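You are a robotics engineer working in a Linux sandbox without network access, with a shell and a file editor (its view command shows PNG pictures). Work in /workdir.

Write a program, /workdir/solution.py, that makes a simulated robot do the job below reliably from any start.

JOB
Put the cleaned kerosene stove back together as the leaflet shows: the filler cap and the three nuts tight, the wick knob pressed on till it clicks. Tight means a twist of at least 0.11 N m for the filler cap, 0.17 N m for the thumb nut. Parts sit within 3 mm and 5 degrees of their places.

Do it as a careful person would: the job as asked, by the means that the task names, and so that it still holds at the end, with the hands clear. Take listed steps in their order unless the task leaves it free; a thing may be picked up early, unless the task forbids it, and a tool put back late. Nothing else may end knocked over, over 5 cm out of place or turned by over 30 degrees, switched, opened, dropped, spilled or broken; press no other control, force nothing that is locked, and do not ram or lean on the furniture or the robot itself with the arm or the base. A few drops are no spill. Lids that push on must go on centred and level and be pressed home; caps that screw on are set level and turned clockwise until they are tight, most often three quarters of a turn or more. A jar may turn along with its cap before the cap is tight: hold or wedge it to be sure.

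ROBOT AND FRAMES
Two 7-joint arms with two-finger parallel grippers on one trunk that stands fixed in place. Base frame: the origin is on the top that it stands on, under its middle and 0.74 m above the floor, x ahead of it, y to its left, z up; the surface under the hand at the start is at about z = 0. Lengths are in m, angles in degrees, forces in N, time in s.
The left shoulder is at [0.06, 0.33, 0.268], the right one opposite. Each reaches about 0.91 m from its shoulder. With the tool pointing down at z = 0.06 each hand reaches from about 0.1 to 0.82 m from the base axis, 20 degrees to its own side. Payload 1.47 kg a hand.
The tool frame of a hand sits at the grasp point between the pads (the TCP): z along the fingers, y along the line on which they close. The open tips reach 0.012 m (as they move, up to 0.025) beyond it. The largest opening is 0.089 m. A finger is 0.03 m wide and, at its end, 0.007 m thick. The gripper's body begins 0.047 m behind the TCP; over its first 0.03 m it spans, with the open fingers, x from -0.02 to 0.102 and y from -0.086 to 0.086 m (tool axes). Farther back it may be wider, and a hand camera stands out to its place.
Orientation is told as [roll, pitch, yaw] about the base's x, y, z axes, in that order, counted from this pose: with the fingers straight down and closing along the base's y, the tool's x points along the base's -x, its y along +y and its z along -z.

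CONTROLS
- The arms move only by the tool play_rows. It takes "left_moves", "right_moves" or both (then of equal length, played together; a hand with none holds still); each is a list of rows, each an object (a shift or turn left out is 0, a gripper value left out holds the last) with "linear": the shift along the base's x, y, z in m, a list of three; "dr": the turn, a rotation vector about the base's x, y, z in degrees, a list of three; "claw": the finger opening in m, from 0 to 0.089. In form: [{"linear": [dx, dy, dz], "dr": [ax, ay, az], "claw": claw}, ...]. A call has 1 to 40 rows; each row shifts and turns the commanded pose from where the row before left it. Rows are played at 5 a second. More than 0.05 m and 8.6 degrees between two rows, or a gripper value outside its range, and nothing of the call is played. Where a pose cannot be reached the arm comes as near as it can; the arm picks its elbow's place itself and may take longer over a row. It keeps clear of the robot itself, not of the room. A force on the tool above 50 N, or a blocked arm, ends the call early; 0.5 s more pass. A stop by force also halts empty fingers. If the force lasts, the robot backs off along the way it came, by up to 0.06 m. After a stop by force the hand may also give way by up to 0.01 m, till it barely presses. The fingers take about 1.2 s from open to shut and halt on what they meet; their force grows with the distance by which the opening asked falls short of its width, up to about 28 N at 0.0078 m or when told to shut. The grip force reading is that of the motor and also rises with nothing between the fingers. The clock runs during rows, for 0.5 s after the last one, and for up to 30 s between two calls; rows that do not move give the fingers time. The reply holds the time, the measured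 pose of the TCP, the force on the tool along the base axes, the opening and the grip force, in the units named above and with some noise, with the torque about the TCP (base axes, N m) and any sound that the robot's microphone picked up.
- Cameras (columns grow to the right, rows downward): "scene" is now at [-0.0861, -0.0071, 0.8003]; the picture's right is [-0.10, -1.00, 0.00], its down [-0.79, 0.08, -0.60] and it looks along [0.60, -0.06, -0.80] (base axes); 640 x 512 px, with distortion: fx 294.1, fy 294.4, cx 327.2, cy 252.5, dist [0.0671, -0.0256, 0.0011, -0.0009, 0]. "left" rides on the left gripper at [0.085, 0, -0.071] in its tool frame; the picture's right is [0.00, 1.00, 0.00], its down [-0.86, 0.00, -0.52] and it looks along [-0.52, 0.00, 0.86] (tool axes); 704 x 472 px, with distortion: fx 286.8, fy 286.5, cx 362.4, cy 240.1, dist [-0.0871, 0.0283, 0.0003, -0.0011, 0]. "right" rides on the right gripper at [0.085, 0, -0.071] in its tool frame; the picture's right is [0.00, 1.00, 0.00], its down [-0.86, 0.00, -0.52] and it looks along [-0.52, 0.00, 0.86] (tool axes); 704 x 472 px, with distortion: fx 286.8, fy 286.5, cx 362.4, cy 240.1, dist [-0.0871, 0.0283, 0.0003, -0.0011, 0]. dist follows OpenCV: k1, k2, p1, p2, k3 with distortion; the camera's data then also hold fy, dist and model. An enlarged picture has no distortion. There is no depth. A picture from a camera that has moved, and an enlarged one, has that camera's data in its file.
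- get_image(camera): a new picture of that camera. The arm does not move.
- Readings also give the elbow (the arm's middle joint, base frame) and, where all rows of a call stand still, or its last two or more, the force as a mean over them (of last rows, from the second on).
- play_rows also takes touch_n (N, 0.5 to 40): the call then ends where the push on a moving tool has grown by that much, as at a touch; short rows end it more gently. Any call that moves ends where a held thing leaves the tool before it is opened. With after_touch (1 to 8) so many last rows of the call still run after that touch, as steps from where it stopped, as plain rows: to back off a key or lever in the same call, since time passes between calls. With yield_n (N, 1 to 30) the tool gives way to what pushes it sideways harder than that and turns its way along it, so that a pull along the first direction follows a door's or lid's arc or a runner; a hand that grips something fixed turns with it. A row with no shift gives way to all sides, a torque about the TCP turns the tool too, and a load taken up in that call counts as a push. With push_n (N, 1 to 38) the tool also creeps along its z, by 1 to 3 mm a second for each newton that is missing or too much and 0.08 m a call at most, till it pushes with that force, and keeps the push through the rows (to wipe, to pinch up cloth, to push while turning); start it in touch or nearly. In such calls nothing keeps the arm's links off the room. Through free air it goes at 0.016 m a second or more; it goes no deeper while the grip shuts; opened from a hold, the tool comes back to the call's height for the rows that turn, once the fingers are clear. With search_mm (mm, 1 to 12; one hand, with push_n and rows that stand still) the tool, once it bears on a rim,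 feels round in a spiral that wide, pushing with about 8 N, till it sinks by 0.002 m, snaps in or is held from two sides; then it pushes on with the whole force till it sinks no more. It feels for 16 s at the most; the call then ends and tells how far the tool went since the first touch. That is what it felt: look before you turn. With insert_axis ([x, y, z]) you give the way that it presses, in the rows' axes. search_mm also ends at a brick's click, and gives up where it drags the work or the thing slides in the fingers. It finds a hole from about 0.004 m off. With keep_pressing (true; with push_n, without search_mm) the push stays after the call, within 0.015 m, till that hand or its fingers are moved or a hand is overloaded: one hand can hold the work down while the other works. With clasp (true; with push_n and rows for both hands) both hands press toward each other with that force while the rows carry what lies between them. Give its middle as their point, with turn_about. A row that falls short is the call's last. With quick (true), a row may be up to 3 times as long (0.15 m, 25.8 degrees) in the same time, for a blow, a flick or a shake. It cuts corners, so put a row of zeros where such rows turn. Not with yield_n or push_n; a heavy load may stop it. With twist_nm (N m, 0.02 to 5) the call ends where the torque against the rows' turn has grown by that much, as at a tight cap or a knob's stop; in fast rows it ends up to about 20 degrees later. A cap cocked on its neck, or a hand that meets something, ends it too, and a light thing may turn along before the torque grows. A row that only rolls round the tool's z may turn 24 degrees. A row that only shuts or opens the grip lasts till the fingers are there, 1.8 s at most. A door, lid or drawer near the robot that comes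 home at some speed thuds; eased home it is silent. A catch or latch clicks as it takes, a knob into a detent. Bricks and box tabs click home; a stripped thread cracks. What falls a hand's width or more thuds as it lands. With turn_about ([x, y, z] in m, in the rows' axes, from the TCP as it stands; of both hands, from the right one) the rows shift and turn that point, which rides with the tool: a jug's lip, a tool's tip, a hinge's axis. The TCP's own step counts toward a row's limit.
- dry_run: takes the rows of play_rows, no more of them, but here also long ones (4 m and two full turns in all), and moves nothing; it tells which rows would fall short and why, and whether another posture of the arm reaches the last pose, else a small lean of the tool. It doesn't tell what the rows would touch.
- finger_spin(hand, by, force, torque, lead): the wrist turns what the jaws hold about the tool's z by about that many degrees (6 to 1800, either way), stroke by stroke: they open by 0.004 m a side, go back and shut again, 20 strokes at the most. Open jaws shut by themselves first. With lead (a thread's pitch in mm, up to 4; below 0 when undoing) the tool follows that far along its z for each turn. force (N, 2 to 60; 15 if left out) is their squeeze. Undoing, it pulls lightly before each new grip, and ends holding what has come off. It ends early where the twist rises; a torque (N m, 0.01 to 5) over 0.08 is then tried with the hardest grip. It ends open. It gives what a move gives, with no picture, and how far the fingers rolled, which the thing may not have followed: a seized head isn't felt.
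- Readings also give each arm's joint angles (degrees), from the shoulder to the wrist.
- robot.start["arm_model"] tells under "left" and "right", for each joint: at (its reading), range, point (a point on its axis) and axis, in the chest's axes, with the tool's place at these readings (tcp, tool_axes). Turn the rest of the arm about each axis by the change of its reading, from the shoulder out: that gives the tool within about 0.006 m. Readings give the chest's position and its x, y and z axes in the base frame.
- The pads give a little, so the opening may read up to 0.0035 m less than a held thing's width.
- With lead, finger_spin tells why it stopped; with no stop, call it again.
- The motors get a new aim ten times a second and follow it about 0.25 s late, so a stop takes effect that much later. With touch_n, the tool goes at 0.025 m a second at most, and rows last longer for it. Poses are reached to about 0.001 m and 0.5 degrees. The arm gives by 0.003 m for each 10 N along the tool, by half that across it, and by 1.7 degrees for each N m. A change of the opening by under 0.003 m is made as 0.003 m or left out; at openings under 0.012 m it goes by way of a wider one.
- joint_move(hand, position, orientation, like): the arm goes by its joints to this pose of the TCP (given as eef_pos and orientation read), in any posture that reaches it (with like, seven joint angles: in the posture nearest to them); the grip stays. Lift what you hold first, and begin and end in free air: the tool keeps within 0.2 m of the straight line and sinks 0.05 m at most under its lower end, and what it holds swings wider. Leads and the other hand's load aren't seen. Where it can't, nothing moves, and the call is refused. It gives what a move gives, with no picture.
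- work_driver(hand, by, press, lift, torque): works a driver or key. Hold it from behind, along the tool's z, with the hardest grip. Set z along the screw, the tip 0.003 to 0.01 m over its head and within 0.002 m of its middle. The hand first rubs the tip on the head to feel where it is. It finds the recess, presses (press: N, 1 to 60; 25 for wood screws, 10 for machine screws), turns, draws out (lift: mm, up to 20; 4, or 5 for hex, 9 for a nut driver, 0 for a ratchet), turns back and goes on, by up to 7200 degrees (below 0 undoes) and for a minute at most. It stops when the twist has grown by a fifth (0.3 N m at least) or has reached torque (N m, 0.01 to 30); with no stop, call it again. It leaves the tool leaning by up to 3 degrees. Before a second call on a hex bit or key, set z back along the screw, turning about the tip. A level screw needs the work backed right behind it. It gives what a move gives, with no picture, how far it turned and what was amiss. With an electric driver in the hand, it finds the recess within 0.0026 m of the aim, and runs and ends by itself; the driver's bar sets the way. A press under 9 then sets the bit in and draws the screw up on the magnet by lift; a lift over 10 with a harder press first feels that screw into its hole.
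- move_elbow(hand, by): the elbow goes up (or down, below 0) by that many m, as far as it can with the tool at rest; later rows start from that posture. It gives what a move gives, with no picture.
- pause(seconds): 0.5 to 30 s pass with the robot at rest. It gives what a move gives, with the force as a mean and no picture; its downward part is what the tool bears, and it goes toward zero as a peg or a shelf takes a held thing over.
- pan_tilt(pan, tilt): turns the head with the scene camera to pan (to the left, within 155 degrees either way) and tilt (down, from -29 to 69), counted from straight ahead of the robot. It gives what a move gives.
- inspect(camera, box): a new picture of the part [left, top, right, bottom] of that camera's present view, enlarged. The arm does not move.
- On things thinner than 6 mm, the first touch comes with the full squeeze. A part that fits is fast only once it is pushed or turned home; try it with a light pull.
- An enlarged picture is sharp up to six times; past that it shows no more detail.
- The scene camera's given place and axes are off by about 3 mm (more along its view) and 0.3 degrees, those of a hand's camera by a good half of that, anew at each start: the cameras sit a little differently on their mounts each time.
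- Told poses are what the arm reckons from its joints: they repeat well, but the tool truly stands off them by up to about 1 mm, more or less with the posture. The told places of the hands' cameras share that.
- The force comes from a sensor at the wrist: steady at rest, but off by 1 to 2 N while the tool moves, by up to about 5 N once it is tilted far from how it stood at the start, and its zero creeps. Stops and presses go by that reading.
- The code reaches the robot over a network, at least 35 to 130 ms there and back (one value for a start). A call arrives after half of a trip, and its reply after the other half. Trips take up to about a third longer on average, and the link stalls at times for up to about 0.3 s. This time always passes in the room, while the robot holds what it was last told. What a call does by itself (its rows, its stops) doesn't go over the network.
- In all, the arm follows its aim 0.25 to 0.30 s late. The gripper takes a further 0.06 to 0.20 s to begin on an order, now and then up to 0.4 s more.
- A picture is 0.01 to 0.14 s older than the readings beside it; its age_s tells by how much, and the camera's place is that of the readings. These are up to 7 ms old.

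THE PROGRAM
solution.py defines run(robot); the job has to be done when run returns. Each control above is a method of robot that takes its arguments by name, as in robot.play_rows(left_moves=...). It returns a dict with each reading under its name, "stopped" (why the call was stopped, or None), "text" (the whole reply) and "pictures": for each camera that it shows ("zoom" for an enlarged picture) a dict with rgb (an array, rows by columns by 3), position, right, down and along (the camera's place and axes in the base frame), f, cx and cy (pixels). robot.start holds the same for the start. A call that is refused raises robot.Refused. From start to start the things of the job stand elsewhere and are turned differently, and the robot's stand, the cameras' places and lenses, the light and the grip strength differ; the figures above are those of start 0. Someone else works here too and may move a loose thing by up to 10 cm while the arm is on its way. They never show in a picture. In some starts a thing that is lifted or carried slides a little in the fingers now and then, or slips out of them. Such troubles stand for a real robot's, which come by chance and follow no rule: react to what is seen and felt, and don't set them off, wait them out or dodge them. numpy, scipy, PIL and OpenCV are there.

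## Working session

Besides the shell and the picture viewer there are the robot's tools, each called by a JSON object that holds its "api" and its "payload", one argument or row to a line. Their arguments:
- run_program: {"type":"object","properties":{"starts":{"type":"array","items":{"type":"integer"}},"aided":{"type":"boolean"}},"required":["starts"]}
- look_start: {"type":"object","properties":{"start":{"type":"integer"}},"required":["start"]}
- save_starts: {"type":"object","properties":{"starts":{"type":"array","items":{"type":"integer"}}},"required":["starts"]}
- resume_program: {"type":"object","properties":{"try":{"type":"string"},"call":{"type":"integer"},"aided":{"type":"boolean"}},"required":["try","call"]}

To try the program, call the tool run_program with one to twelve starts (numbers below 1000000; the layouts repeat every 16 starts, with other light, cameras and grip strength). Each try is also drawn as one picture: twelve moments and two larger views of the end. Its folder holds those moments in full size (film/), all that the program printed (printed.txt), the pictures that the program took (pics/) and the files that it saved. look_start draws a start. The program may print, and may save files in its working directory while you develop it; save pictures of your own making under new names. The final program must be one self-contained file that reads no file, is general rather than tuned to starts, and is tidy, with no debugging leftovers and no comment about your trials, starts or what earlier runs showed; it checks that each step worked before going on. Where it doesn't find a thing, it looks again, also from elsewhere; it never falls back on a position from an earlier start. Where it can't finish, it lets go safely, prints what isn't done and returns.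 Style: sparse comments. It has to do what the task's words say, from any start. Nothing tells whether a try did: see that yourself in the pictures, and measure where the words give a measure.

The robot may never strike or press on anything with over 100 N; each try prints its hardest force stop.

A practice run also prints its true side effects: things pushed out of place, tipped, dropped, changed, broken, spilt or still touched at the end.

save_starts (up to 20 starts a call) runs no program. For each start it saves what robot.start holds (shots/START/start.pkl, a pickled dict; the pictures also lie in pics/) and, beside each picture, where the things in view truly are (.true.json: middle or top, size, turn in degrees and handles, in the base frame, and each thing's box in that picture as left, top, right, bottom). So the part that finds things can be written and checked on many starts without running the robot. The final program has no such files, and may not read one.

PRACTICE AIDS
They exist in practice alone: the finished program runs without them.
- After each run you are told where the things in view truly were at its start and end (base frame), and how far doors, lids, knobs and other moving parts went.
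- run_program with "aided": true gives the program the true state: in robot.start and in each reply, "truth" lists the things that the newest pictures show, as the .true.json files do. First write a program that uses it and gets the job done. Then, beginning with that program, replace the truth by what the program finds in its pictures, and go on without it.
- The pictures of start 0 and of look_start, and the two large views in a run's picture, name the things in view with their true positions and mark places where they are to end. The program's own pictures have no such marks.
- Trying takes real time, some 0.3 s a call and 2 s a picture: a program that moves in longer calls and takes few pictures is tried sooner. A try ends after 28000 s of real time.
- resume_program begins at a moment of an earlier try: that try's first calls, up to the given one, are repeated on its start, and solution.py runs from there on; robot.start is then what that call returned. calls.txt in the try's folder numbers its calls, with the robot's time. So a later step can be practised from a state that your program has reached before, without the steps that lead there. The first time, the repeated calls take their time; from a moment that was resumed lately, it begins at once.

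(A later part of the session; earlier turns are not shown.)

```bash
cd /workdir/dev; ls -la; wc -l [a-y]_*.py; cat build.sh
```

```text
total 1096
drwxr-xr-x 3 agent agent   4096 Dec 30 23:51 .
drwxr-xr-x 8 agent agent   4096 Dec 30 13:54 ..
-rw-r--r-- 1 agent agent   6268 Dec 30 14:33 a_geom.py
-rw-r--r-- 1 agent agent   3310 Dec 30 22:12 b_shapes.py
-rw-r--r-- 1 agent agent   2458 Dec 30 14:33 base.py
-rwxr-xr-x 1 agent agent    199 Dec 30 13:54 build.sh
-rw-r--r-- 1 agent agent  12887 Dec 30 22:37 c_vision.py
-rw-r--r-- 1 agent agent    612 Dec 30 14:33 collect.py
-rw-r--r-- 1 agent agent   9806 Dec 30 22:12 d_arm.py
-rw-r--r-- 1 agent agent   1356 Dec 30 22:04 det.py
-rw-r--r-- 1 agent agent   5330 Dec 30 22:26 e_plan.py
-rw-r--r-- 1 agent agent    227 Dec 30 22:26 ed.py
-rw-r--r-- 1 agent agent   9335 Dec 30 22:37 f_scene.py
-rw-r--r-- 1 agent agent   9003 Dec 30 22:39 g_find.py
-rw-r--r-- 1 agent agent  11827 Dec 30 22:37 h_job.py
-rw-r--r-- 1 agent agent   3492 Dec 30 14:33 lib.py
-rw-r--r-- 1 agent agent   1813 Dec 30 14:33 m1.py
-rw-r--r-- 1 agent agent   2739 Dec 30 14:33 m2.py
-rw-r--r-- 1 agent agent    929 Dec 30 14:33 mont.py
-rw-r--r-- 1 agent agent   2528 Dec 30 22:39 o0
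-rw-r--r-- 1 agent agent   3223 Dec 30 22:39 o1
-rw-r--r-- 1 agent agent   1732 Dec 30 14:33 offline.py
drwxr-xr-x 2 agent agent   4096 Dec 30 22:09 old
-rwxr-xr-x 1 agent agent    645 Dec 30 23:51 pp.sh
-rw-r--r-- 1 agent agent   1662 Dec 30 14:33 replay.py
-rwxr-xr-x 1 agent agent    266 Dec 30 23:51 sm.sh
-rw-r--r-- 1 agent agent    312 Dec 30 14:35 steps.py
-rw-r--r-- 1 agent agent   1119 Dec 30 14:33 t1.py
-rw-r--r-- 1 agent agent   1307 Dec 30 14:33 t2.py
-rw-r--r-- 1 agent agent    916 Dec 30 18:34 t3.py
-rw-r--r-- 1 agent agent    188 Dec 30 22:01 t4.py
-rw-r--r-- 1 agent agent   1247 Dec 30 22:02 t5.py
-rw-r--r-- 1 agent agent 436240 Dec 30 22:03 t5_0.pkl
-rw-r--r-- 1 agent agent 437668 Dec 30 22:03 t5_1.pkl
-rw-r--r-- 1 agent agent   1222 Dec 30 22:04 t6.py
-rw-r--r-- 1 agent agent    472 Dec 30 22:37 t7.py
-rw-r--r-- 1 agent agent   1473 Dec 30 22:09 t8.py
-rw-r--r-- 1 agent agent   2767 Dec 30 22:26 t9.py
-rw-r--r-- 1 agent agent   1172 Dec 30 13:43 tank.pkl
-rw-r--r-- 1 agent agent    498 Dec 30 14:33 tri.py
-rw-r--r-- 1 agent agent    288 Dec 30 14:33 truth.py
-rw-r--r-- 1 agent agent   4281 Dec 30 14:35 zaid.py
-rw-r--r-- 1 agent agent    922 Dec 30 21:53 zcollect.py
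-rw-r--r-- 1 agent agent   4184 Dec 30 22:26 zdev.py
-rw-r--r-- 1 agent agent   1440 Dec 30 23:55 zexp.py
-rw-r--r-- 1 agent agent   1304 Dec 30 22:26 zrun.py
-rw-r--r-- 1 agent agent     34 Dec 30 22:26 zsteps.py
  165 a_geom.py
   61 b_shapes.py
  255 c_vision.py
  215 d_arm.py
  101 e_plan.py
  165 f_scene.py
  167 g_find.py
  256 h_job.py
 1385 total
#!/bin/bash
# build.sh [extra files...]: concatenates the sources into solution.py
cd /workdir/dev; cat [a-y]_*.py "$@" > ../solution.py; python3 -m py_compile ../solution.py && wc -l ../solution.py
```

```bash
cd /workdir/dev; cat a_geom.py b_shapes.py
```

```text
"""Reassembles the kerosene stove in the leaflet's order."""
import copy
import functools
import itertools
import re

import cv2
import numpy as np
from scipy import ndimage
from scipy.spatial.transform import Rotation

MM = 0.001
X, Y, Z = np.eye(3)
DOWN = np.diag([-1.0, 1.0, -1.0])


def unit(v):
    return v / (np.linalg.norm(v, axis=-1, keepdims=True) + 1e-12)


def pose(rot=np.eye(3), at=(0, 0, 0)):
    T = np.eye(4)
    T[:3, :3], T[:3, 3] = rot, at
    return T


def shift(x=0.0, y=0.0, z=0.0):
    return pose(at=(x, y, z))


def turn(axis, degrees):
    return Rotation.from_rotvec(np.asarray(axis, float) * np.radians(degrees)).as_matrix()


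def spun(degrees):
    return pose(turn(Z, degrees))


def raised(T, height):
    return shift(z=height) @ T


def nudge(v):
    return pose(Rotation.from_rotvec(v[3:]).as_matrix(), v[:3])


def inv(T):
    return pose(T[:3, :3].T, -T[:3, :3].T @ T[:3, 3])


def carry(T, points):
    return np.asarray(points) @ T[:3, :3].T + T[:3, 3]


def angle(a, b):
    return np.degrees(np.arccos(np.clip(unit(a) @ unit(b), -1, 1)))


def swing(a, b):
    """Smallest rotation that takes direction a to direction b."""
    axis = np.cross(a, b)
    if np.linalg.norm(axis) < 1e-9:
        axis = np.cross(a, X if abs(a[0]) < 0.9 else Y)
    return turn(unit(axis), angle(a, b))


def heading(degrees):
    return turn(Z, degrees) @ X


def bearing(v):
    return np.degrees(np.arctan2(v[1], v[0]))


def tilt(T):
    return angle(T[:3, 2], Z)


def gap(a, b):
    return float(np.hypot(*(a[:2] - b[:2])))


class Shape:
    """Turned profiles (x, y, [(r, z), ...]) and boxes (yaw, low, high), given in mm."""

    def __init__(self, turned=(), boxes=()):
        self.cones, self.skins, points, along = [], {}, [], []
        for x, y, profile in turned:
            centre, profile = np.array([x, y]) * MM, np.array(profile, float) * MM
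            self.cones += [(*centre, *a, *(b - a)) for a, b in zip(profile, profile[1:])]
            for r, z in dict.fromkeys(map(tuple, profile[profile[:, 0] > 0])):
                a = np.linspace(0, 2 * np.pi, 96 if r > 0.04 else 48 if r > 0.005 else 16, endpoint=False)
                points.append(np.c_[centre + r * np.c_[np.cos(a), np.sin(a)], a * 0 + z])
                along.append(np.c_[-np.sin(a), np.cos(a), a * 0] * r * a[1])
        self.cones = np.array(self.cones).reshape(-1, 6)
        self.boxes = [(turn(Z, yaw), np.array(low) * MM, np.array(high) * MM) for yaw, low, high in boxes]
        for rot, low, high in self.boxes:
            for k, corner in np.ndindex(3, 4):
                pick = np.roll([0, corner % 2, corner // 2], k)
                steps = np.linspace(0.1, 0.9, 6)[:, None] * np.eye(3)[k]
                points.append((low + (pick + steps) * (high - low)) @ rot.T)
                along.append(np.tile(rot[:, k] * (high - low)[k] / 6, (6, 1)))
        self.points, self.along = np.vstack(points), np.vstack(along)
        self.radius, self.height = np.hypot(*self.points[:, :2].T).max(), self.points[:, 2].max()
        self.size = np.hypot(self.radius, self.height / 2)

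    def middle(self, T):
        return carry(T, Z * self.height / 2)

    def posed(self, middle, rot):
        return pose(rot, middle) @ shift(z=-self.height / 2)

    def edges(self, eye):
        """Points and tangents of all rims, and of the walls' outlines as seen from eye."""
        walls = self.cones[(np.abs(self.cones[:, 5]) > 3.5 * MM) & (np.abs(self.cones[:, 4]) < 1e-6)]
        offset = eye[:2] - walls[:, :2]
        spread = np.arccos(np.minimum(walls[:, 2] / np.hypot(*offset.T), 1))
        a = np.arctan2(offset[:, 1], offset[:, 0])[:, None] + np.outer(spread, [-1, 1])
        sides = np.empty((len(walls), 2, 12, 3))
        sides[..., 0] = (walls[:, :1] + walls[:, 2:3] * np.cos(a))[..., None]
        sides[..., 1] = (walls[:, 1:2] + walls[:, 2:3] * np.sin(a))[..., None]
        sides[..., 2] = (walls[:, 3:4] + walls[:, 5:6] * np.linspace(0.08, 0.92, 12))[:, None]
        upward = np.outer(np.repeat(walls[:, 5] / 12, 24), Z)
        return np.vstack([self.points, sides.reshape(-1, 3)]), np.vstack([self.along, upward])

    def hides(self, eye, points, slack=0.3 * MM):
        """Which of the points lie behind this shape as seen from eye."""
        ray = points - eye
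        ray = np.where(np.abs(ray) < 1e-7, 1e-7, ray)
        end = 1 - slack / np.linalg.norm(ray, axis=1, keepdims=True)
        x, y, r, z, dr, dz = self.cones.T
        t0, dt = (z - eye[2]) / ray[:, 2:], dz / ray[:, 2:]
        ax, ay = eye[0] - x + ray[:, :1] * t0, eye[1] - y + ray[:, 1:2] * t0
        bx, by = ray[:, :1] * dt, ray[:, 1:2] * dt
        a, b, c = bx * bx + by * by - dr * dr + 1e-18, ax * bx + ay * by - r * dr, ax * ax + ay * ay - r * r
        square = b * b - a * c
        hidden = np.zeros(len(points), bool)
        for sign in (-1, 1):
            s = (-b + sign * np.sqrt(np.maximum(square, 0))) / a
            t = t0 + s * dt
            hidden |= ((square > 0) & (s >= 0) & (s <= 1) & (t > 0) & (t < end)).any(1)
        for rot, low, high in self.boxes:
            step = ray @ rot
            step = np.where(np.abs(step) < 1e-9, 1e-9, step)
            t = np.sort([(low - eye @ rot) / step, (high - eye @ rot) / step], axis=0)
            enter, leave = t[0].max(1), t[1].min(1)
            hidden |= (leave - enter > 1e-4) & (leave > 0) & (enter < end[:, 0])
        return hidden

    def skin(self, spacing=2 * MM):
        """Points all over the surface."""
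        def steps(length):
            return np.linspace(0, 1, int(np.ceil(length / spacing)) + 1)

        if spacing not in self.skins:
            points = []
            for x, y, r, z, dr, dz in self.cones:
                for s in steps(np.hypot(dr, dz)):
                    a = 2 * np.pi * steps(2 * np.pi * (r + s * dr))
                    points.append(np.c_[np.cos(a), np.sin(a), 0 * a] * (r + s * dr) + [x, y, z + s * dz])
            for rot, low, high in self.boxes:
                grid = np.stack(np.meshgrid(*map(steps, high - low)), -1).reshape(-1, 3)
                points.append((low + grid[((grid == 0) | (grid == 1)).any(1)] * (high - low)) @ rot.T)
            self.skins[spacing] = np.vstack(points)
        return self.skins[spacing]


def tube(inner, outer, height, beads=()):
    return [(inner, 0), *((outer, z) for z in (0, *beads, height)), (inner, height), (inner, 0)]


def peg(radius, foot, top, chamfer):
    return [(radius, foot), (radius, top - chamfer), (radius - chamfer, top), (0, top)]


def polar(radius, degrees):
    return radius * heading(degrees)[:2]


RODS = [polar(88, a) for a in (60, 180, 300)]
NECK, SPINDLE = polar(84, 0), polar(84, 120)
TANK = Shape([(0, 0, [(110, 0), (110, 51.5), (103, 60), (0, 60)]),
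              (0, 0, [(49.3, 60), (49.3, 65.2), (47.5, 67), (43.7, 67), (43.7, 60)]),
              (0, 0, peg(21.5, 60, 100, 2)), (0, 0, peg(16.35, 100, 108, 1.5)),
              (*NECK, [(11.4, 60), (11.4, 72), (10.3, 73.2), (8.9, 73.2), (0, 73.2)]),
              (*SPINDLE, [(7, 60), (7, 64), (0, 64)]), (*SPINDLE, peg(3, 64, 76, 1)),
              *((*rod, [(3, 60), (3, 172), (2.9, 172), (2.9, 185.6), (2, 187), (0, 187)]) for rod in RODS)])
PLATE = Shape([(0, 0, tube(56, 109.8, 4)), *((*rod, [(3.6, 4), (3.6, 3.9)]) for rod in RODS)],
              [(a, (r0, -2, z0), (r1, 2, 34)) for a in (0, 120, 240) for r0, r1, z0 in ((36.5, 64, 25), (64, 105, 4))])
KNOB = Shape([(0, 0, [(0, 12), (3.1, 12), (3.1, 0), (12.7, 0), (12.7, 16.6), (11.4, 17.9), (0, 17.9)])])
CAP = Shape([(0, 0, [(0, 13), (12, 13), (12, 0), (15.2, 0), (15.2, 15.7), (0, 15.7)])])
RING = Shape([(0, 0, [(22, 0), (26, 0), (26, 43.8), (24.9, 45), (22, 45), (22, 0)])])
GUIDE = Shape([(0, 0, tube(26.45, 30, 38))])
INNER = Shape([(0, 0, [(0, 66), (17, 66), (17, 0), (20, 0), (20, 67)]), (0, 0, [(20, 67), (23, 67), (23, 70), (0, 70)])])
OUTER = Shape([(0, 0, tube(26.5, 30, 68))])
CHIMNEY = Shape([(0, 0, tube(49.7, 52.9, 106, (18, 88)))])
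POST = Shape([(0, 0, tube(3.5, 8, 112))])
NUT = Shape([(0, 0, [(3.3, 0), (7.25, 0), (7.25, 4)]), (0, 0, [(7.25, 4), (12.5, 4), (12.5, 14), (3.3, 14), (3.3, 0)])])
REVERSIBLE = GUIDE, OUTER, CHIMNEY, POST
LEAFLET = Shape(boxes=[(0, (-195, -212, 30 * k), (-15 * k, 212, 30 * k + 30)) for k in range(9)])


def finger_tip(opening):
    """How far the fingertips reach beyond the TCP at this opening."""
    return float(np.interp(opening / MM, [4, 20, 35, 55, 70, 89], [24.8, 25.3, 24.7, 22.5, 19.5, 12.4])) * MM


@functools.lru_cache(None)
def gripper(opening_mm):
    """The fingers, the body and the camera of a hand, in the tool's frame."""
    half, tip, wide = opening_mm / 2, finger_tip(opening_mm * MM) / MM, 65 + opening_mm / 4

    def pair(*blocks):
        return [(yaw, (-x, y0, z0), (x, y1, z1)) for yaw in (0, 180) for x, y0, y1, z0, z1 in blocks]

    fingers = pair((12.5, half, half + 7, tip - 2, tip), (15, half, half + 7, tip - 39, tip - 2),
                   (8, half + 7, half + 13, tip - 39, tip - 8), (13, half, half + 17, tip - 52, tip - 39))
    body = pair((14, half + 10, half + 38, tip - 66, tip - 48), (16, 40, wide, -110, tip - 64), (20, 0, 55, -90, -47),
                (37, 0, 55, -160, -90), (48, 0, 48, -300, -160))
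    camera = [(0, (20, -25, -105), (102, 25, -58)), (0, (-58, -18, -130), (-35, 18, -85))]
    return Shape(boxes=fingers), Shape(boxes=body), Shape(boxes=camera)


def fingertips(opening):
    half, tip = opening / MM / 2, finger_tip(opening) / MM
    return Shape(boxes=[(yaw, (-12, half + 2, tip - 1), (12, half + 7, tip)) for yaw in (0, 180)])
```

```bash
cd /workdir/dev; cat c_vision.py d_arm.py
```

```text
EDGE = 0.03
FINEST = 4 / MM


def least(*values):
    return np.minimum.reduce(values)


TINTS = {"teal": lambda light, red, blue: (-red - 0.4) * 5,
         "red": lambda light, red, blue: least(red - 0.25, blue + 0.12) * 6,
         "brass": lambda light, red, blue: least(-blue - 0.17, 0.5 * -blue - red + 0.03) * 8,
         "dark": lambda light, red, blue: least((-light - 0.35) * 4, (red + 0.3) * 8, (0.12 - red) * 10, (blue + 0.04) * 10),
         "pale": lambda light, red, blue: least((light + 0.6) * 4, (red + 0.3) * 8, (0.08 - red) * 10, blue * 15),
         "wood": lambda light, red, blue: least((light + 0.45) * 5, (0.07 - abs(red)) * 20, (0.1 - abs(blue)) * 15),
         "paper": lambda light, red, blue: (blue - 0.1) * 10}


def lookup(image, uv):
    uv = np.asarray(uv, np.float32)
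    return cv2.remap(image, uv[..., 0], uv[..., 1], cv2.INTER_LINEAR, borderMode=cv2.BORDER_REPLICATE)


class View:
    """An undistorted picture; mount is its camera's calibration, shared by all its pictures."""

    def __init__(self, picture, mount, hands=(), table=None):
        axes = Rotation.from_matrix(np.c_[picture["right"], picture["down"], picture["along"]])
        self.told, self.mount, self.hands = pose(axes.as_matrix(), picture["position"]), mount, list(hands)
        self.table = table
        self.show(picture["rgb"], picture["f"], np.array([picture["cx"], picture["cy"]]))

    def show(self, rgb, f, centre):
        self.rgb, self.f, self.centre = rgb, f, centre
        self.log = cv2.GaussianBlur(np.log(rgb.astype(np.float32) + 25), (0, 0), 0.7)

    @property
    def camera(self):
        return self.told @ nudge(self.mount)

    def project(self, points):
        q = carry(inv(self.camera), points)
        return self.centre + self.f * q[..., :2] / np.maximum(q[..., 2:], 0.01)

    def ray(self, uv):
        uv = (np.asarray(uv, float) - self.centre) / self.f
        return unit(np.concatenate([uv, np.ones_like(uv[..., :1])], -1) @ self.camera[:3, :3].T)

    def at_height(self, uv, z):
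        eye, ray = self.camera[:3, 3], self.ray(uv)
        return eye + ray * (z - eye[2]) / np.minimum(ray[..., 2:], -1e-3)

    def scale(self, point):
        return self.f / max(carry(inv(self.camera), point)[2], 0.03)

    def inside(self, uv, margin=3):
        return ((uv > margin) & (uv < np.array(self.rgb.shape[1::-1]) - margin)).all(-1)

    def covered(self, points, others=()):
        hidden = ~self.inside(self.project(points))
        eye = self.camera[:3, 3]
        for shape, T in [*self.hands, *others]:
            hidden |= shape.hides(carry(inv(T), eye), carry(inv(T), points))
        return hidden

    def around(self, point, half, scale):
        """The square round a point, thinned to at most scale pixels a metre; None if out of sight."""
        here, uv = self.scale(point), self.project(point)
        low, high = np.clip(uv + np.c_[[-1.4, 1.4]] * half * here, 0, self.rgb.shape[1::-1]).astype(int)
        k = min(1.0, scale / here)
        if min(high - low) * k < 9:
            return None
        rgb = cv2.resize(self.rgb[low[1]:high[1], low[0]:high[0]], None, fx=k, fy=k, interpolation=cv2.INTER_AREA)
        part = copy.copy(self)
        part.show(rgb, self.f * k, (self.centre - low + 0.5) * k - 0.5)
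        return part

    def tint(self, name):
        """How well each pixel fits a tint, from 0 to 1; colours count from that of the table."""
        r, g, b = np.moveaxis(self.log - self.table, -1, 0)
        return np.clip(0.5 + TINTS[name]((r + g + b) / 3, r - g, b - g), 0, 1).astype(np.float32)

    def silhouette(self, things):
        mask = np.zeros(self.rgb.shape[:2], np.uint8)
        for shape, T in things:
            uv = self.project(carry(T, shape.skin(5 * MM)))
            mask[tuple(uv[self.inside(uv, 0)].astype(int).T[::-1])] = 1
        return cv2.morphologyEx(mask, cv2.MORPH_CLOSE, np.ones((9, 9)))

    def edge_maps(self):
        """Edge strength from 0 to 1 for eight directions of the normal."""
        gy, gx = np.gradient(self.log, axis=(0, 1))
        across = np.array([np.linalg.norm(gx * np.cos(a) + gy * np.sin(a), axis=2) for a in np.arange(8) * np.pi / 8])
        clean = np.maximum(across - 1.5 * np.roll(across, 4, axis=0), 0)
        clean = np.maximum(clean - 0.5 * ndimage.gaussian_filter(clean, (0, 2, 2)), 0)
        return (clean / (clean + 0.7 * EDGE)).astype(np.float32)


class Outline:
    """The edges of a posed shape that a view should show, and how they move with the pose."""

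    def __init__(self, view, shape, T, others=()):
        self.view = view
        rel = inv(view.camera) @ T
        eye = inv(rel)[:3, 3]
        points, along = shape.edges(eye)
        facing = np.flatnonzero(~shape.hides(eye, points))
        self.index = facing[~view.covered(carry(T, points[facing]), others)]
        self.share = len(self.index) / max(len(facing), 1)
        points, along = points[self.index], along[self.index] @ rel[:3, :3].T
        q = carry(rel, points)
        flat = q[:, :2] / q[:, 2:]
        self.uv = view.centre + view.f * flat
        step = along[:, :2] - flat * along[:, 2:]
        self.length, self.tangent = np.linalg.norm(step, axis=1), unit(step)
        self.normal = self.tangent[:, ::-1] * [-1, 1]
        pull = np.c_[self.normal, -(self.normal * flat).sum(1)] * view.f / q[:, 2:]
        local = pull @ rel[:3, :3]
        self.by_pose = np.c_[local, np.cross(points, local)]
        self.by_mount = -np.c_[pull, np.cross(q, pull)]

    def match(self, reach):
        """Offset in pixels to the likeliest edge near each point, and its weight from 0 to 1."""
        if not len(self.uv):
            return np.zeros(0), np.zeros(0)
        span = int(reach) + 2
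        line = self.uv[:, None] + np.arange(-span - 2, span + 3)[:, None] * self.normal[:, None]
        colour = sum(lookup(self.view.log, line + k * self.tangent[:, None]) for k in (-2, 0, 2)) / 3
        slope = np.linalg.norm(colour[:, 2:] - colour[:, :-2], axis=2) / 2
        before, here, after = slope[:, :-2], slope[:, 1:-1], slope[:, 2:]
        offset = np.arange(-span, span + 1) + (before - after) / np.minimum(2 * (before - 2 * here + after), -1e-9)
        weight = ((here > before) & (here >= after)) * here ** 2 / (here ** 2 + EDGE ** 2)
        best = np.arange(len(line)), np.argmax(weight * np.exp(-2 * np.minimum(np.abs(offset) / reach, 9) ** 2), 1)
        found = np.abs(offset[best]) < reach
        return np.where(found, offset[best], 0), weight[best] * found

    def sweep(self, maps, reach):
        """Edge score for every shift of the outline by up to reach pixels; maps are padded by reach."""
        direction = np.round(np.arctan2(self.normal[:, 1], self.normal[:, 0]) * 8 / np.pi).astype(int) % 8
        u, v = np.round(self.uv).astype(int).T
        windows = np.lib.stride_tricks.sliding_window_view(maps, (2 * reach + 1,) * 2, axis=(1, 2))
        return np.tensordot(self.length.astype(np.float32), windows[direction, v, u], 1) - 0.2 * self.length.sum()


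def freedom(side, along, lean, spin):
    """Standard deviations of a pose: mm across and along its axis, degrees of lean and spin."""
    return np.array([side * MM, side * MM, along * MM, *np.radians([lean, lean, spin])]) + 1e-9


FIXED, LOOSE, SLIDING = freedom(0, 0, 0, 0), freedom(10, 10, 15, 0), freedom(10, 0, 0, 5)


def thinned(views, shape, T, pixels, half=1.6):
    parts = (view.around(shape.middle(T), half * shape.size, pixels / shape.size) for view in views)
    return [part for part in parts if part is not None]


def polish(views, shape, T, sigma=LOOSE, others=(), coarsest=28, sway=FIXED):
    """Fits a pose to the edges, from coarse pictures to fine ones; and the camera's mount, as far as sway allows."""
    drift, prior, finest = np.zeros(12), np.r_[sigma, sway] ** -2, shape.size * FINEST
    for pixels in np.geomspace(coarsest, finest, 1 + int(np.log2(finest / coarsest) + 0.5)):
        scaled = thinned(views, shape, T, pixels)
        for reach in (4, 3, 2) if scaled else ():
            rows, offsets, weights = [], [], []
            for view in scaled:
                outline = Outline(view, shape, T, others)
                offset, weight = outline.match(reach)
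                noise = np.hypot(0.4, 0.2 * MM * view.scale(shape.middle(T)))
                rows.append(np.c_[outline.by_pose, outline.by_mount])
                offsets.append(offset)
                weights.append(weight * 40 / max(len(weight), 100) / noise ** 2)
            J, offset, weight, x = np.vstack(rows), np.concatenate(offsets), np.concatenate(weights), np.zeros(12)
            for _ in range(5):
                w = weight / (1 + ((offset - J @ x) / (0.3 * reach)) ** 2)
                x = np.linalg.solve(J.T @ (J * w[:, None]) + np.diag(prior), J.T @ (w * offset) - prior * drift)
            T, drift = T @ nudge(x[:6]), drift + x
            views[0].mount += x[6:]
    return T


def evidence(views, shape, T, others):
    """The normals and lengths of the expected edges, and how clearly each is shown."""
    rows = [np.zeros((0, 4))]
    for view in thinned(views, shape, T, shape.size * FINEST):
        outline = Outline(view, shape, T, others)
        offset, weight = outline.match(2.5)
        rows.append(np.c_[outline.normal, outline.length, weight * np.exp(-(offset / 1.5) ** 2)])
    rows = np.vstack(rows)
    return rows[:, :2], rows[:, 2], rows[:, 3]


def support(views, shape, T, others=()):
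    """The share of the expected edges that the views show, and the length of edge that this explains."""
    _, length, shown = evidence(views, shape, T, others)
    return length @ shown / max(length.sum(), shape.size), length @ (shown - 0.3)


def firmness(view, shape, T, others=()):
    """The support in the direction that has least of it, which tells a rod from a mere line."""
    normal, length, shown = evidence([view], shape, T, others)
    expected = normal.T * length @ normal + 0.05 * shape.size * np.eye(2)
    return np.linalg.eigvals(np.linalg.solve(expected, normal.T * (length * shown) @ normal)).real.min()


def sphere(step, limit=180):
    """Directions about step degrees apart, up to limit degrees from the vertical."""
    return [turn(Z, around) @ turn(Y, lean)
            for lean in np.arange(0, limit + 1, step)
            for around in np.linspace(0, 360, max(1, round(360 * np.sin(np.radians(lean)) / step)), endpoint=False)]


def crossing(rays, near, weight=0.02):
    """The point nearest to some (eye, direction) rays, drawn a little toward near."""
    forms = [np.eye(3) - np.outer(d, d) for _, d in rays]
    return np.linalg.solve(sum(forms) + weight * np.eye(3), sum(F @ e for F, (e, _) in zip(forms, rays)) + weight * near)


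def rank(views, shape, guesses, doubt, others=(), mask=lambda view: 1):
    """The guesses, each moved sideways by up to doubt onto the edges within the mask, the best first."""
    middles = np.array([shape.middle(T) for T in guesses])
    centre = middles.mean(0)
    spread = np.linalg.norm(middles - centre, axis=1).max()
    coarse = thinned(views, shape, shape.posed(centre, np.eye(3)), 26, 1.3 + (doubt + spread) / shape.size)
    reaches = [max(2, int(doubt * view.scale(centre))) for view in coarse]
    maps = [np.pad(view.edge_maps() * mask(view), ((0, 0), (r, r), (r, r))) for view, r in zip(coarse, reaches)]
    ranked = []
    for T, middle in zip(guesses, middles):
        total, rays = 0.0, []
        for view, edge_map, reach in zip(coarse, maps, reaches):
            score = Outline(view, shape, T, others).sweep(edge_map, reach)
            v, u = np.unravel_index(np.argmax(score), score.shape)
            if score[v, u] > 0:
                total += score[v, u] * view.f / view.scale(middle)
                rays.append((view.camera[:3, 3], view.ray(view.project(middle) + [u - reach, v - reach])))
        ranked.append((total, shape.posed(crossing(rays, middle), T[:3, :3])))
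    return sorted(ranked, key=lambda item: -item[0])


def search(views, shape, guesses, doubt, sigma=LOOSE, others=(), keep=6):
    """The best pose that can be had from the guesses, with its support."""
    fits = [polish(views, shape, T, sigma, others) for _, T in rank(views, shape, guesses, doubt, others)[:keep]]
    (share, _), T = max(((support(views, shape, T, others), T) for T in fits), key=lambda item: item[0][1])
    return T, share


def colour_share(views, shape, T, tint, others=()):
    """How much of the visible surface has the tint."""
    skin, values = shape.skin(shape.size / 6), [np.zeros(1)]
    for view in thinned(views, shape, T, 40):
        points = carry(T, skin[~shape.hides(carry(inv(T), view.camera[:3, 3]), skin)])
        points = points[~view.covered(points, others)]
        if len(points):
            values.append(lookup(view.tint(tint), view.project(points)[None])[0])
    return np.concatenate(values).mean()


OPEN = 0.089


class Retry(Exception):
    """A step went wrong in a way that a fresh look may mend."""


class GiveUp(Exception):
    """The job cannot be finished."""


def upright(yaw, at=(0, 0, 0)):
    return pose(turn(Z, yaw) @ DOWN, at)


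def lean_and_yaw(T):
    lean = swing(-Z, T[:3, 2])
    return Rotation.from_matrix(lean).as_rotvec(), bearing(lean.T @ T[:3, :3] @ DOWN @ X)


def difference(a, b):
    return b[:3, 3] - a[:3, 3], Rotation.from_matrix(b[:3, :3] @ a[:3, :3].T).as_rotvec(degrees=True)


def between(a, b, share):
    move, spin = difference(a, b)
    return pose(turn(spin, share) @ a[:3, :3], a[:3, 3] + share * move)


class Arm:
    """One arm with its camera. aim is the commanded pose, grasp the tool's pose in the frame of the part that
    it holds, free the height above which the hand may move sideways."""

    def __init__(self, robot, name):
        self.robot, self.name, self.side = robot, name, 1 if name == "left" else -1
        self.shoulder = np.add(robot.start["chest position"], robot.start["arm_model"][name]["point"][0])
        self.read(robot.start)
        self.aim, self.mount, self.moving = self.pose, np.zeros(6), False
        self.other = self.table = self.part = self.grasp = self.grip = None
        self.free = 0.0
        self.lens = robot.start["pictures"][name]
        self.eye = inv(self.pose) @ View(self.lens, self.mount).told

    def read(self, reply):
        if self.name + "_eef_pos" in reply:
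            at, turned, force, torque, self.opening, self.joints = (
                reply[f"{self.name}_{key}"]
                for key in ("eef_pos", "orientation", "wrist_force", "torque", "gripper_width", "joint angles"))
            self.pose = pose(Rotation.from_euler("xyz", turned, degrees=True).as_matrix() @ DOWN, at)
            self.force, self.torque = np.array(force), np.array(torque)
        self.heard = " ".join(re.findall(r"heard: (.*)", reply["text"]))
        return reply

    def look(self, point=None, half=None):
        """An enlarged picture round a point, or the whole view."""
        self.settle()
        size = np.array(self.lens["rgb"].shape[1::-1])
        low, high = np.zeros(2), size
        if point is not None:
            q = carry(inv(self.pose @ self.eye), point)
            K = np.array([[self.lens["f"], 0, self.lens["cx"]], [0, self.lens["f"], self.lens["cy"]], [0, 0, 1]])
            uv = cv2.projectPoints(q[None], np.zeros(3), np.zeros(3), K, np.asarray(self.lens["dist"], float))[0].ravel()
            span = size / 2 * np.clip(2 * half * self.lens["f"] / max(q[2], 0.03) / size[1], 1 / 6, 1)
            low = np.clip(uv - span, 0, size - 2 * span)
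            high = low + 2 * span
        reply = self.read(self.robot.inspect(camera=self.name, box=[int(v) for v in (*low, *high)]))
        view = View(reply["pictures"]["zoom"], self.mount, table=self.table)
        view.hands = self.hand()[:2] + self.other.hand()
        return view

    def hand(self):
        return [(shape, self.pose) for shape in gripper(round(self.opening / MM))]

    def stretch(self, T):
        """Distance from the shoulder to the wrist that a tool pose takes; the arm spans 0.649 m."""
        axis = T[:3, 2]
        v = T[:3, 3] - 0.247 * axis - self.shoulder
        return np.hypot(v @ axis, np.linalg.norm(v - (v @ axis) * axis) - 0.076)

    def outward(self, point):
        return bearing(point - self.shoulder)

    def winding(self, T):
        """The tool's yaw counted from the arm's direction; the wrist has its stop near 0 and 360."""
        return (lean_and_yaw(T)[1] - self.outward(T[:3, 3])) % 360

    def effort(self, T, rise=0.0):
        """A cost for a tool pose that has to be left upward; infinite where the arm cannot do so."""
        stretch, off, lean = max(self.stretch(T), self.stretch(raised(T, rise))), abs(self.winding(T) - 180), angle(T[:3, 2], -Z)
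        if stretch > 0.638 or off > 135 or lean > 52 or gap(T[:3, 3], self.shoulder) < 0.2:
            return np.inf
        return max(stretch - 0.6, 0) / 0.04 + (off / 135) ** 4 + (lean / 30) ** 2

    def within_reach(self, T):
        while self.stretch(T) > 0.62 and gap(T[:3, 3], self.shoulder) > 0.3:
            T = pose(at=-0.005 * heading(self.outward(T[:3, 3]))) @ T
        return T

    def path(self, goal, step=0.045, swivel=8.0, start=None):
        """Poses along a straight line to goal that turn the wrist the way round that it can."""
        start = self.aim if start is None else start
        (lean0, yaw0), (lean1, yaw1) = lean_and_yaw(start), lean_and_yaw(goal)
        spin = (yaw1 - yaw0 + 180) % 360 - 180
        if abs(spin) > 20:
            wound = self.winding(start)
            if np.allclose(start[:3, :3], self.aim[:3, :3]):
                wound += 360 * round((180 + self.side * self.joints[6] - wound) / 360)
            spin += 360 * round((self.winding(goal) - wound - spin) / 360)
        move = goal[:3, 3] - start[:3, 3]
        if np.linalg.norm(move) < 1.5 * MM and np.linalg.norm(lean1) < 0.01 and np.linalg.norm(lean0) < 0.01:
            swivel *= 2
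        sweep = np.hypot(spin, np.degrees(np.linalg.norm(lean1 - lean0))) + abs(spin) * np.linalg.norm(lean1) ** 2 / 4
        count = int(np.ceil(max(np.linalg.norm(move) / step, sweep / swivel, 1)))
        return [pose(Rotation.from_rotvec(lean0 + s * (lean1 - lean0)).as_matrix() @ turn(Z, yaw0 + s * spin) @ DOWN,
                     start[:3, 3] + s * move) for s in np.arange(1, count + 1) / count]

    def play(self, poses, claw=None, **options):
        """Runs through the poses; returns whether something stopped the tool early."""
        for first in range(0, len(poses), 40):
            part = [self.aim, *poses[first:first + 40]]
            rows = [dict(zip(("linear", "dr"), (v.tolist() for v in difference(a, b)))) for a, b in zip(part, part[1:])]
            if claw is not None:
                rows[0]["claw"] = float(np.clip(claw, 0, OPEN))
            stopped = self.read(self.robot.play_rows(**{self.name + "_moves": rows}, **options))["stopped"]
            self.follow(part, stopped)
            if self.part and self.opening < self.grip - 2.5 * MM:
                self.part.lose(self.pose[:3, 3])
                self.part = None
                raise Retry("it slipped out of the fingers")
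            if stopped:
                return True
        return False

    def follow(self, poses, stopped):
        """Keeps aim up to date after a call."""
        def error(T):
            move, spin = difference(T, self.pose)
            return np.linalg.norm(move) + MM * np.linalg.norm(spin)

        self.aim, self.moving = poses[-1], bool(stopped) or len(poses) < 3 or poses[-3] is not poses[-1]
        if stopped:
            self.aim = min((between(a, b, s) for a, b in zip(poses, poses[1:]) for s in np.linspace(0, 1, 11)), key=error)
        if "measured" in (stopped or "") or error(self.aim) > 3 * MM + 0.8 * MM * np.linalg.norm(self.force):
            self.aim = self.pose

    def settle(self):
        """Waits till the tool is at rest; returns the force on it."""
        if self.moving:
            self.play([self.aim] * 2)
        return self.force

    def go(self, *goals, claw=None):
        """A move through free air."""
        for goals in (goals, goals[-1:]):
            poses = []
            for goal in goals:
                poses += poses[-1:] + self.path(goal, start=poses[-1] if poses else None)
            if self.play(poses + poses[-1:] * 2, claw):
                raise Retry("the hand was stopped on its way")
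            self.aim = between(self.aim, self.pose, 0.7)
            move, spin = difference(self.pose, goals[-1])
            if np.linalg.norm(move) < 3 * MM and np.linalg.norm(spin) < 2:
                return
        raise Retry("the hand fell short of its goal")

    def steer(self, goal, point=np.zeros(3)):
        """A small, exact move: the measured place of a point of the tool decides."""
        for _ in range(3):
            poses = self.path(goal, 0.01, 3)
            self.play(poses + poses[-1:] * 2)
            self.aim = between(self.aim, self.pose, 0.7)
            if gap(carry(goal, point), carry(self.pose, point)) < 0.7 * MM:
                break

    def step(self, move):
        self.play([pose(at=move) @ self.aim] * 3)

    def feel(self, height, force=5.0, step=0.005):
        """A slow move up or down that ends at a touch; returns whether it did."""
        return self.play(self.path(raised(self.aim, height), step), touch_n=force)

    def push(self, force, **options):
        """Creeps down until the tool bears on something with this force."""
        self.play([self.aim] * 5, push_n=force, insert_axis=[0, 0, -1], **options)
        self.aim = self.pose

    def jaws(self, opening):
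        self.part = None
        self.play([self.aim], claw=opening)

    def clasp(self, part):
        self.jaws(0)
        if not -5 * MM < self.opening - part.width < 2 * MM:
            raise Retry("the fingers did not close on it")
        self.grip = self.opening

    def unload(self, rest):
        """Gives way until the force is about what it was at rest."""
        for _ in range(5):
            load = self.settle() - rest
            if np.linalg.norm(load) < 2.5:
                break
            share = [0.25, 0.25, 0.4] if load[2] < 5 else [0.1, 0.1, 0.4]
            self.step(np.clip(load * share, -6, 6) * MM)

    def withdraw(self, gently=0.025):
        """Straight up into free air, at first by feel."""
        height = self.free - self.aim[2, 3]
        if height > MM and self.feel(min(height, gently), 18):
            raise Retry("the hand caught on something")
        if height > gently + MM:
            self.go(raised(self.aim, height - gently))
        self.free = 0.0
```

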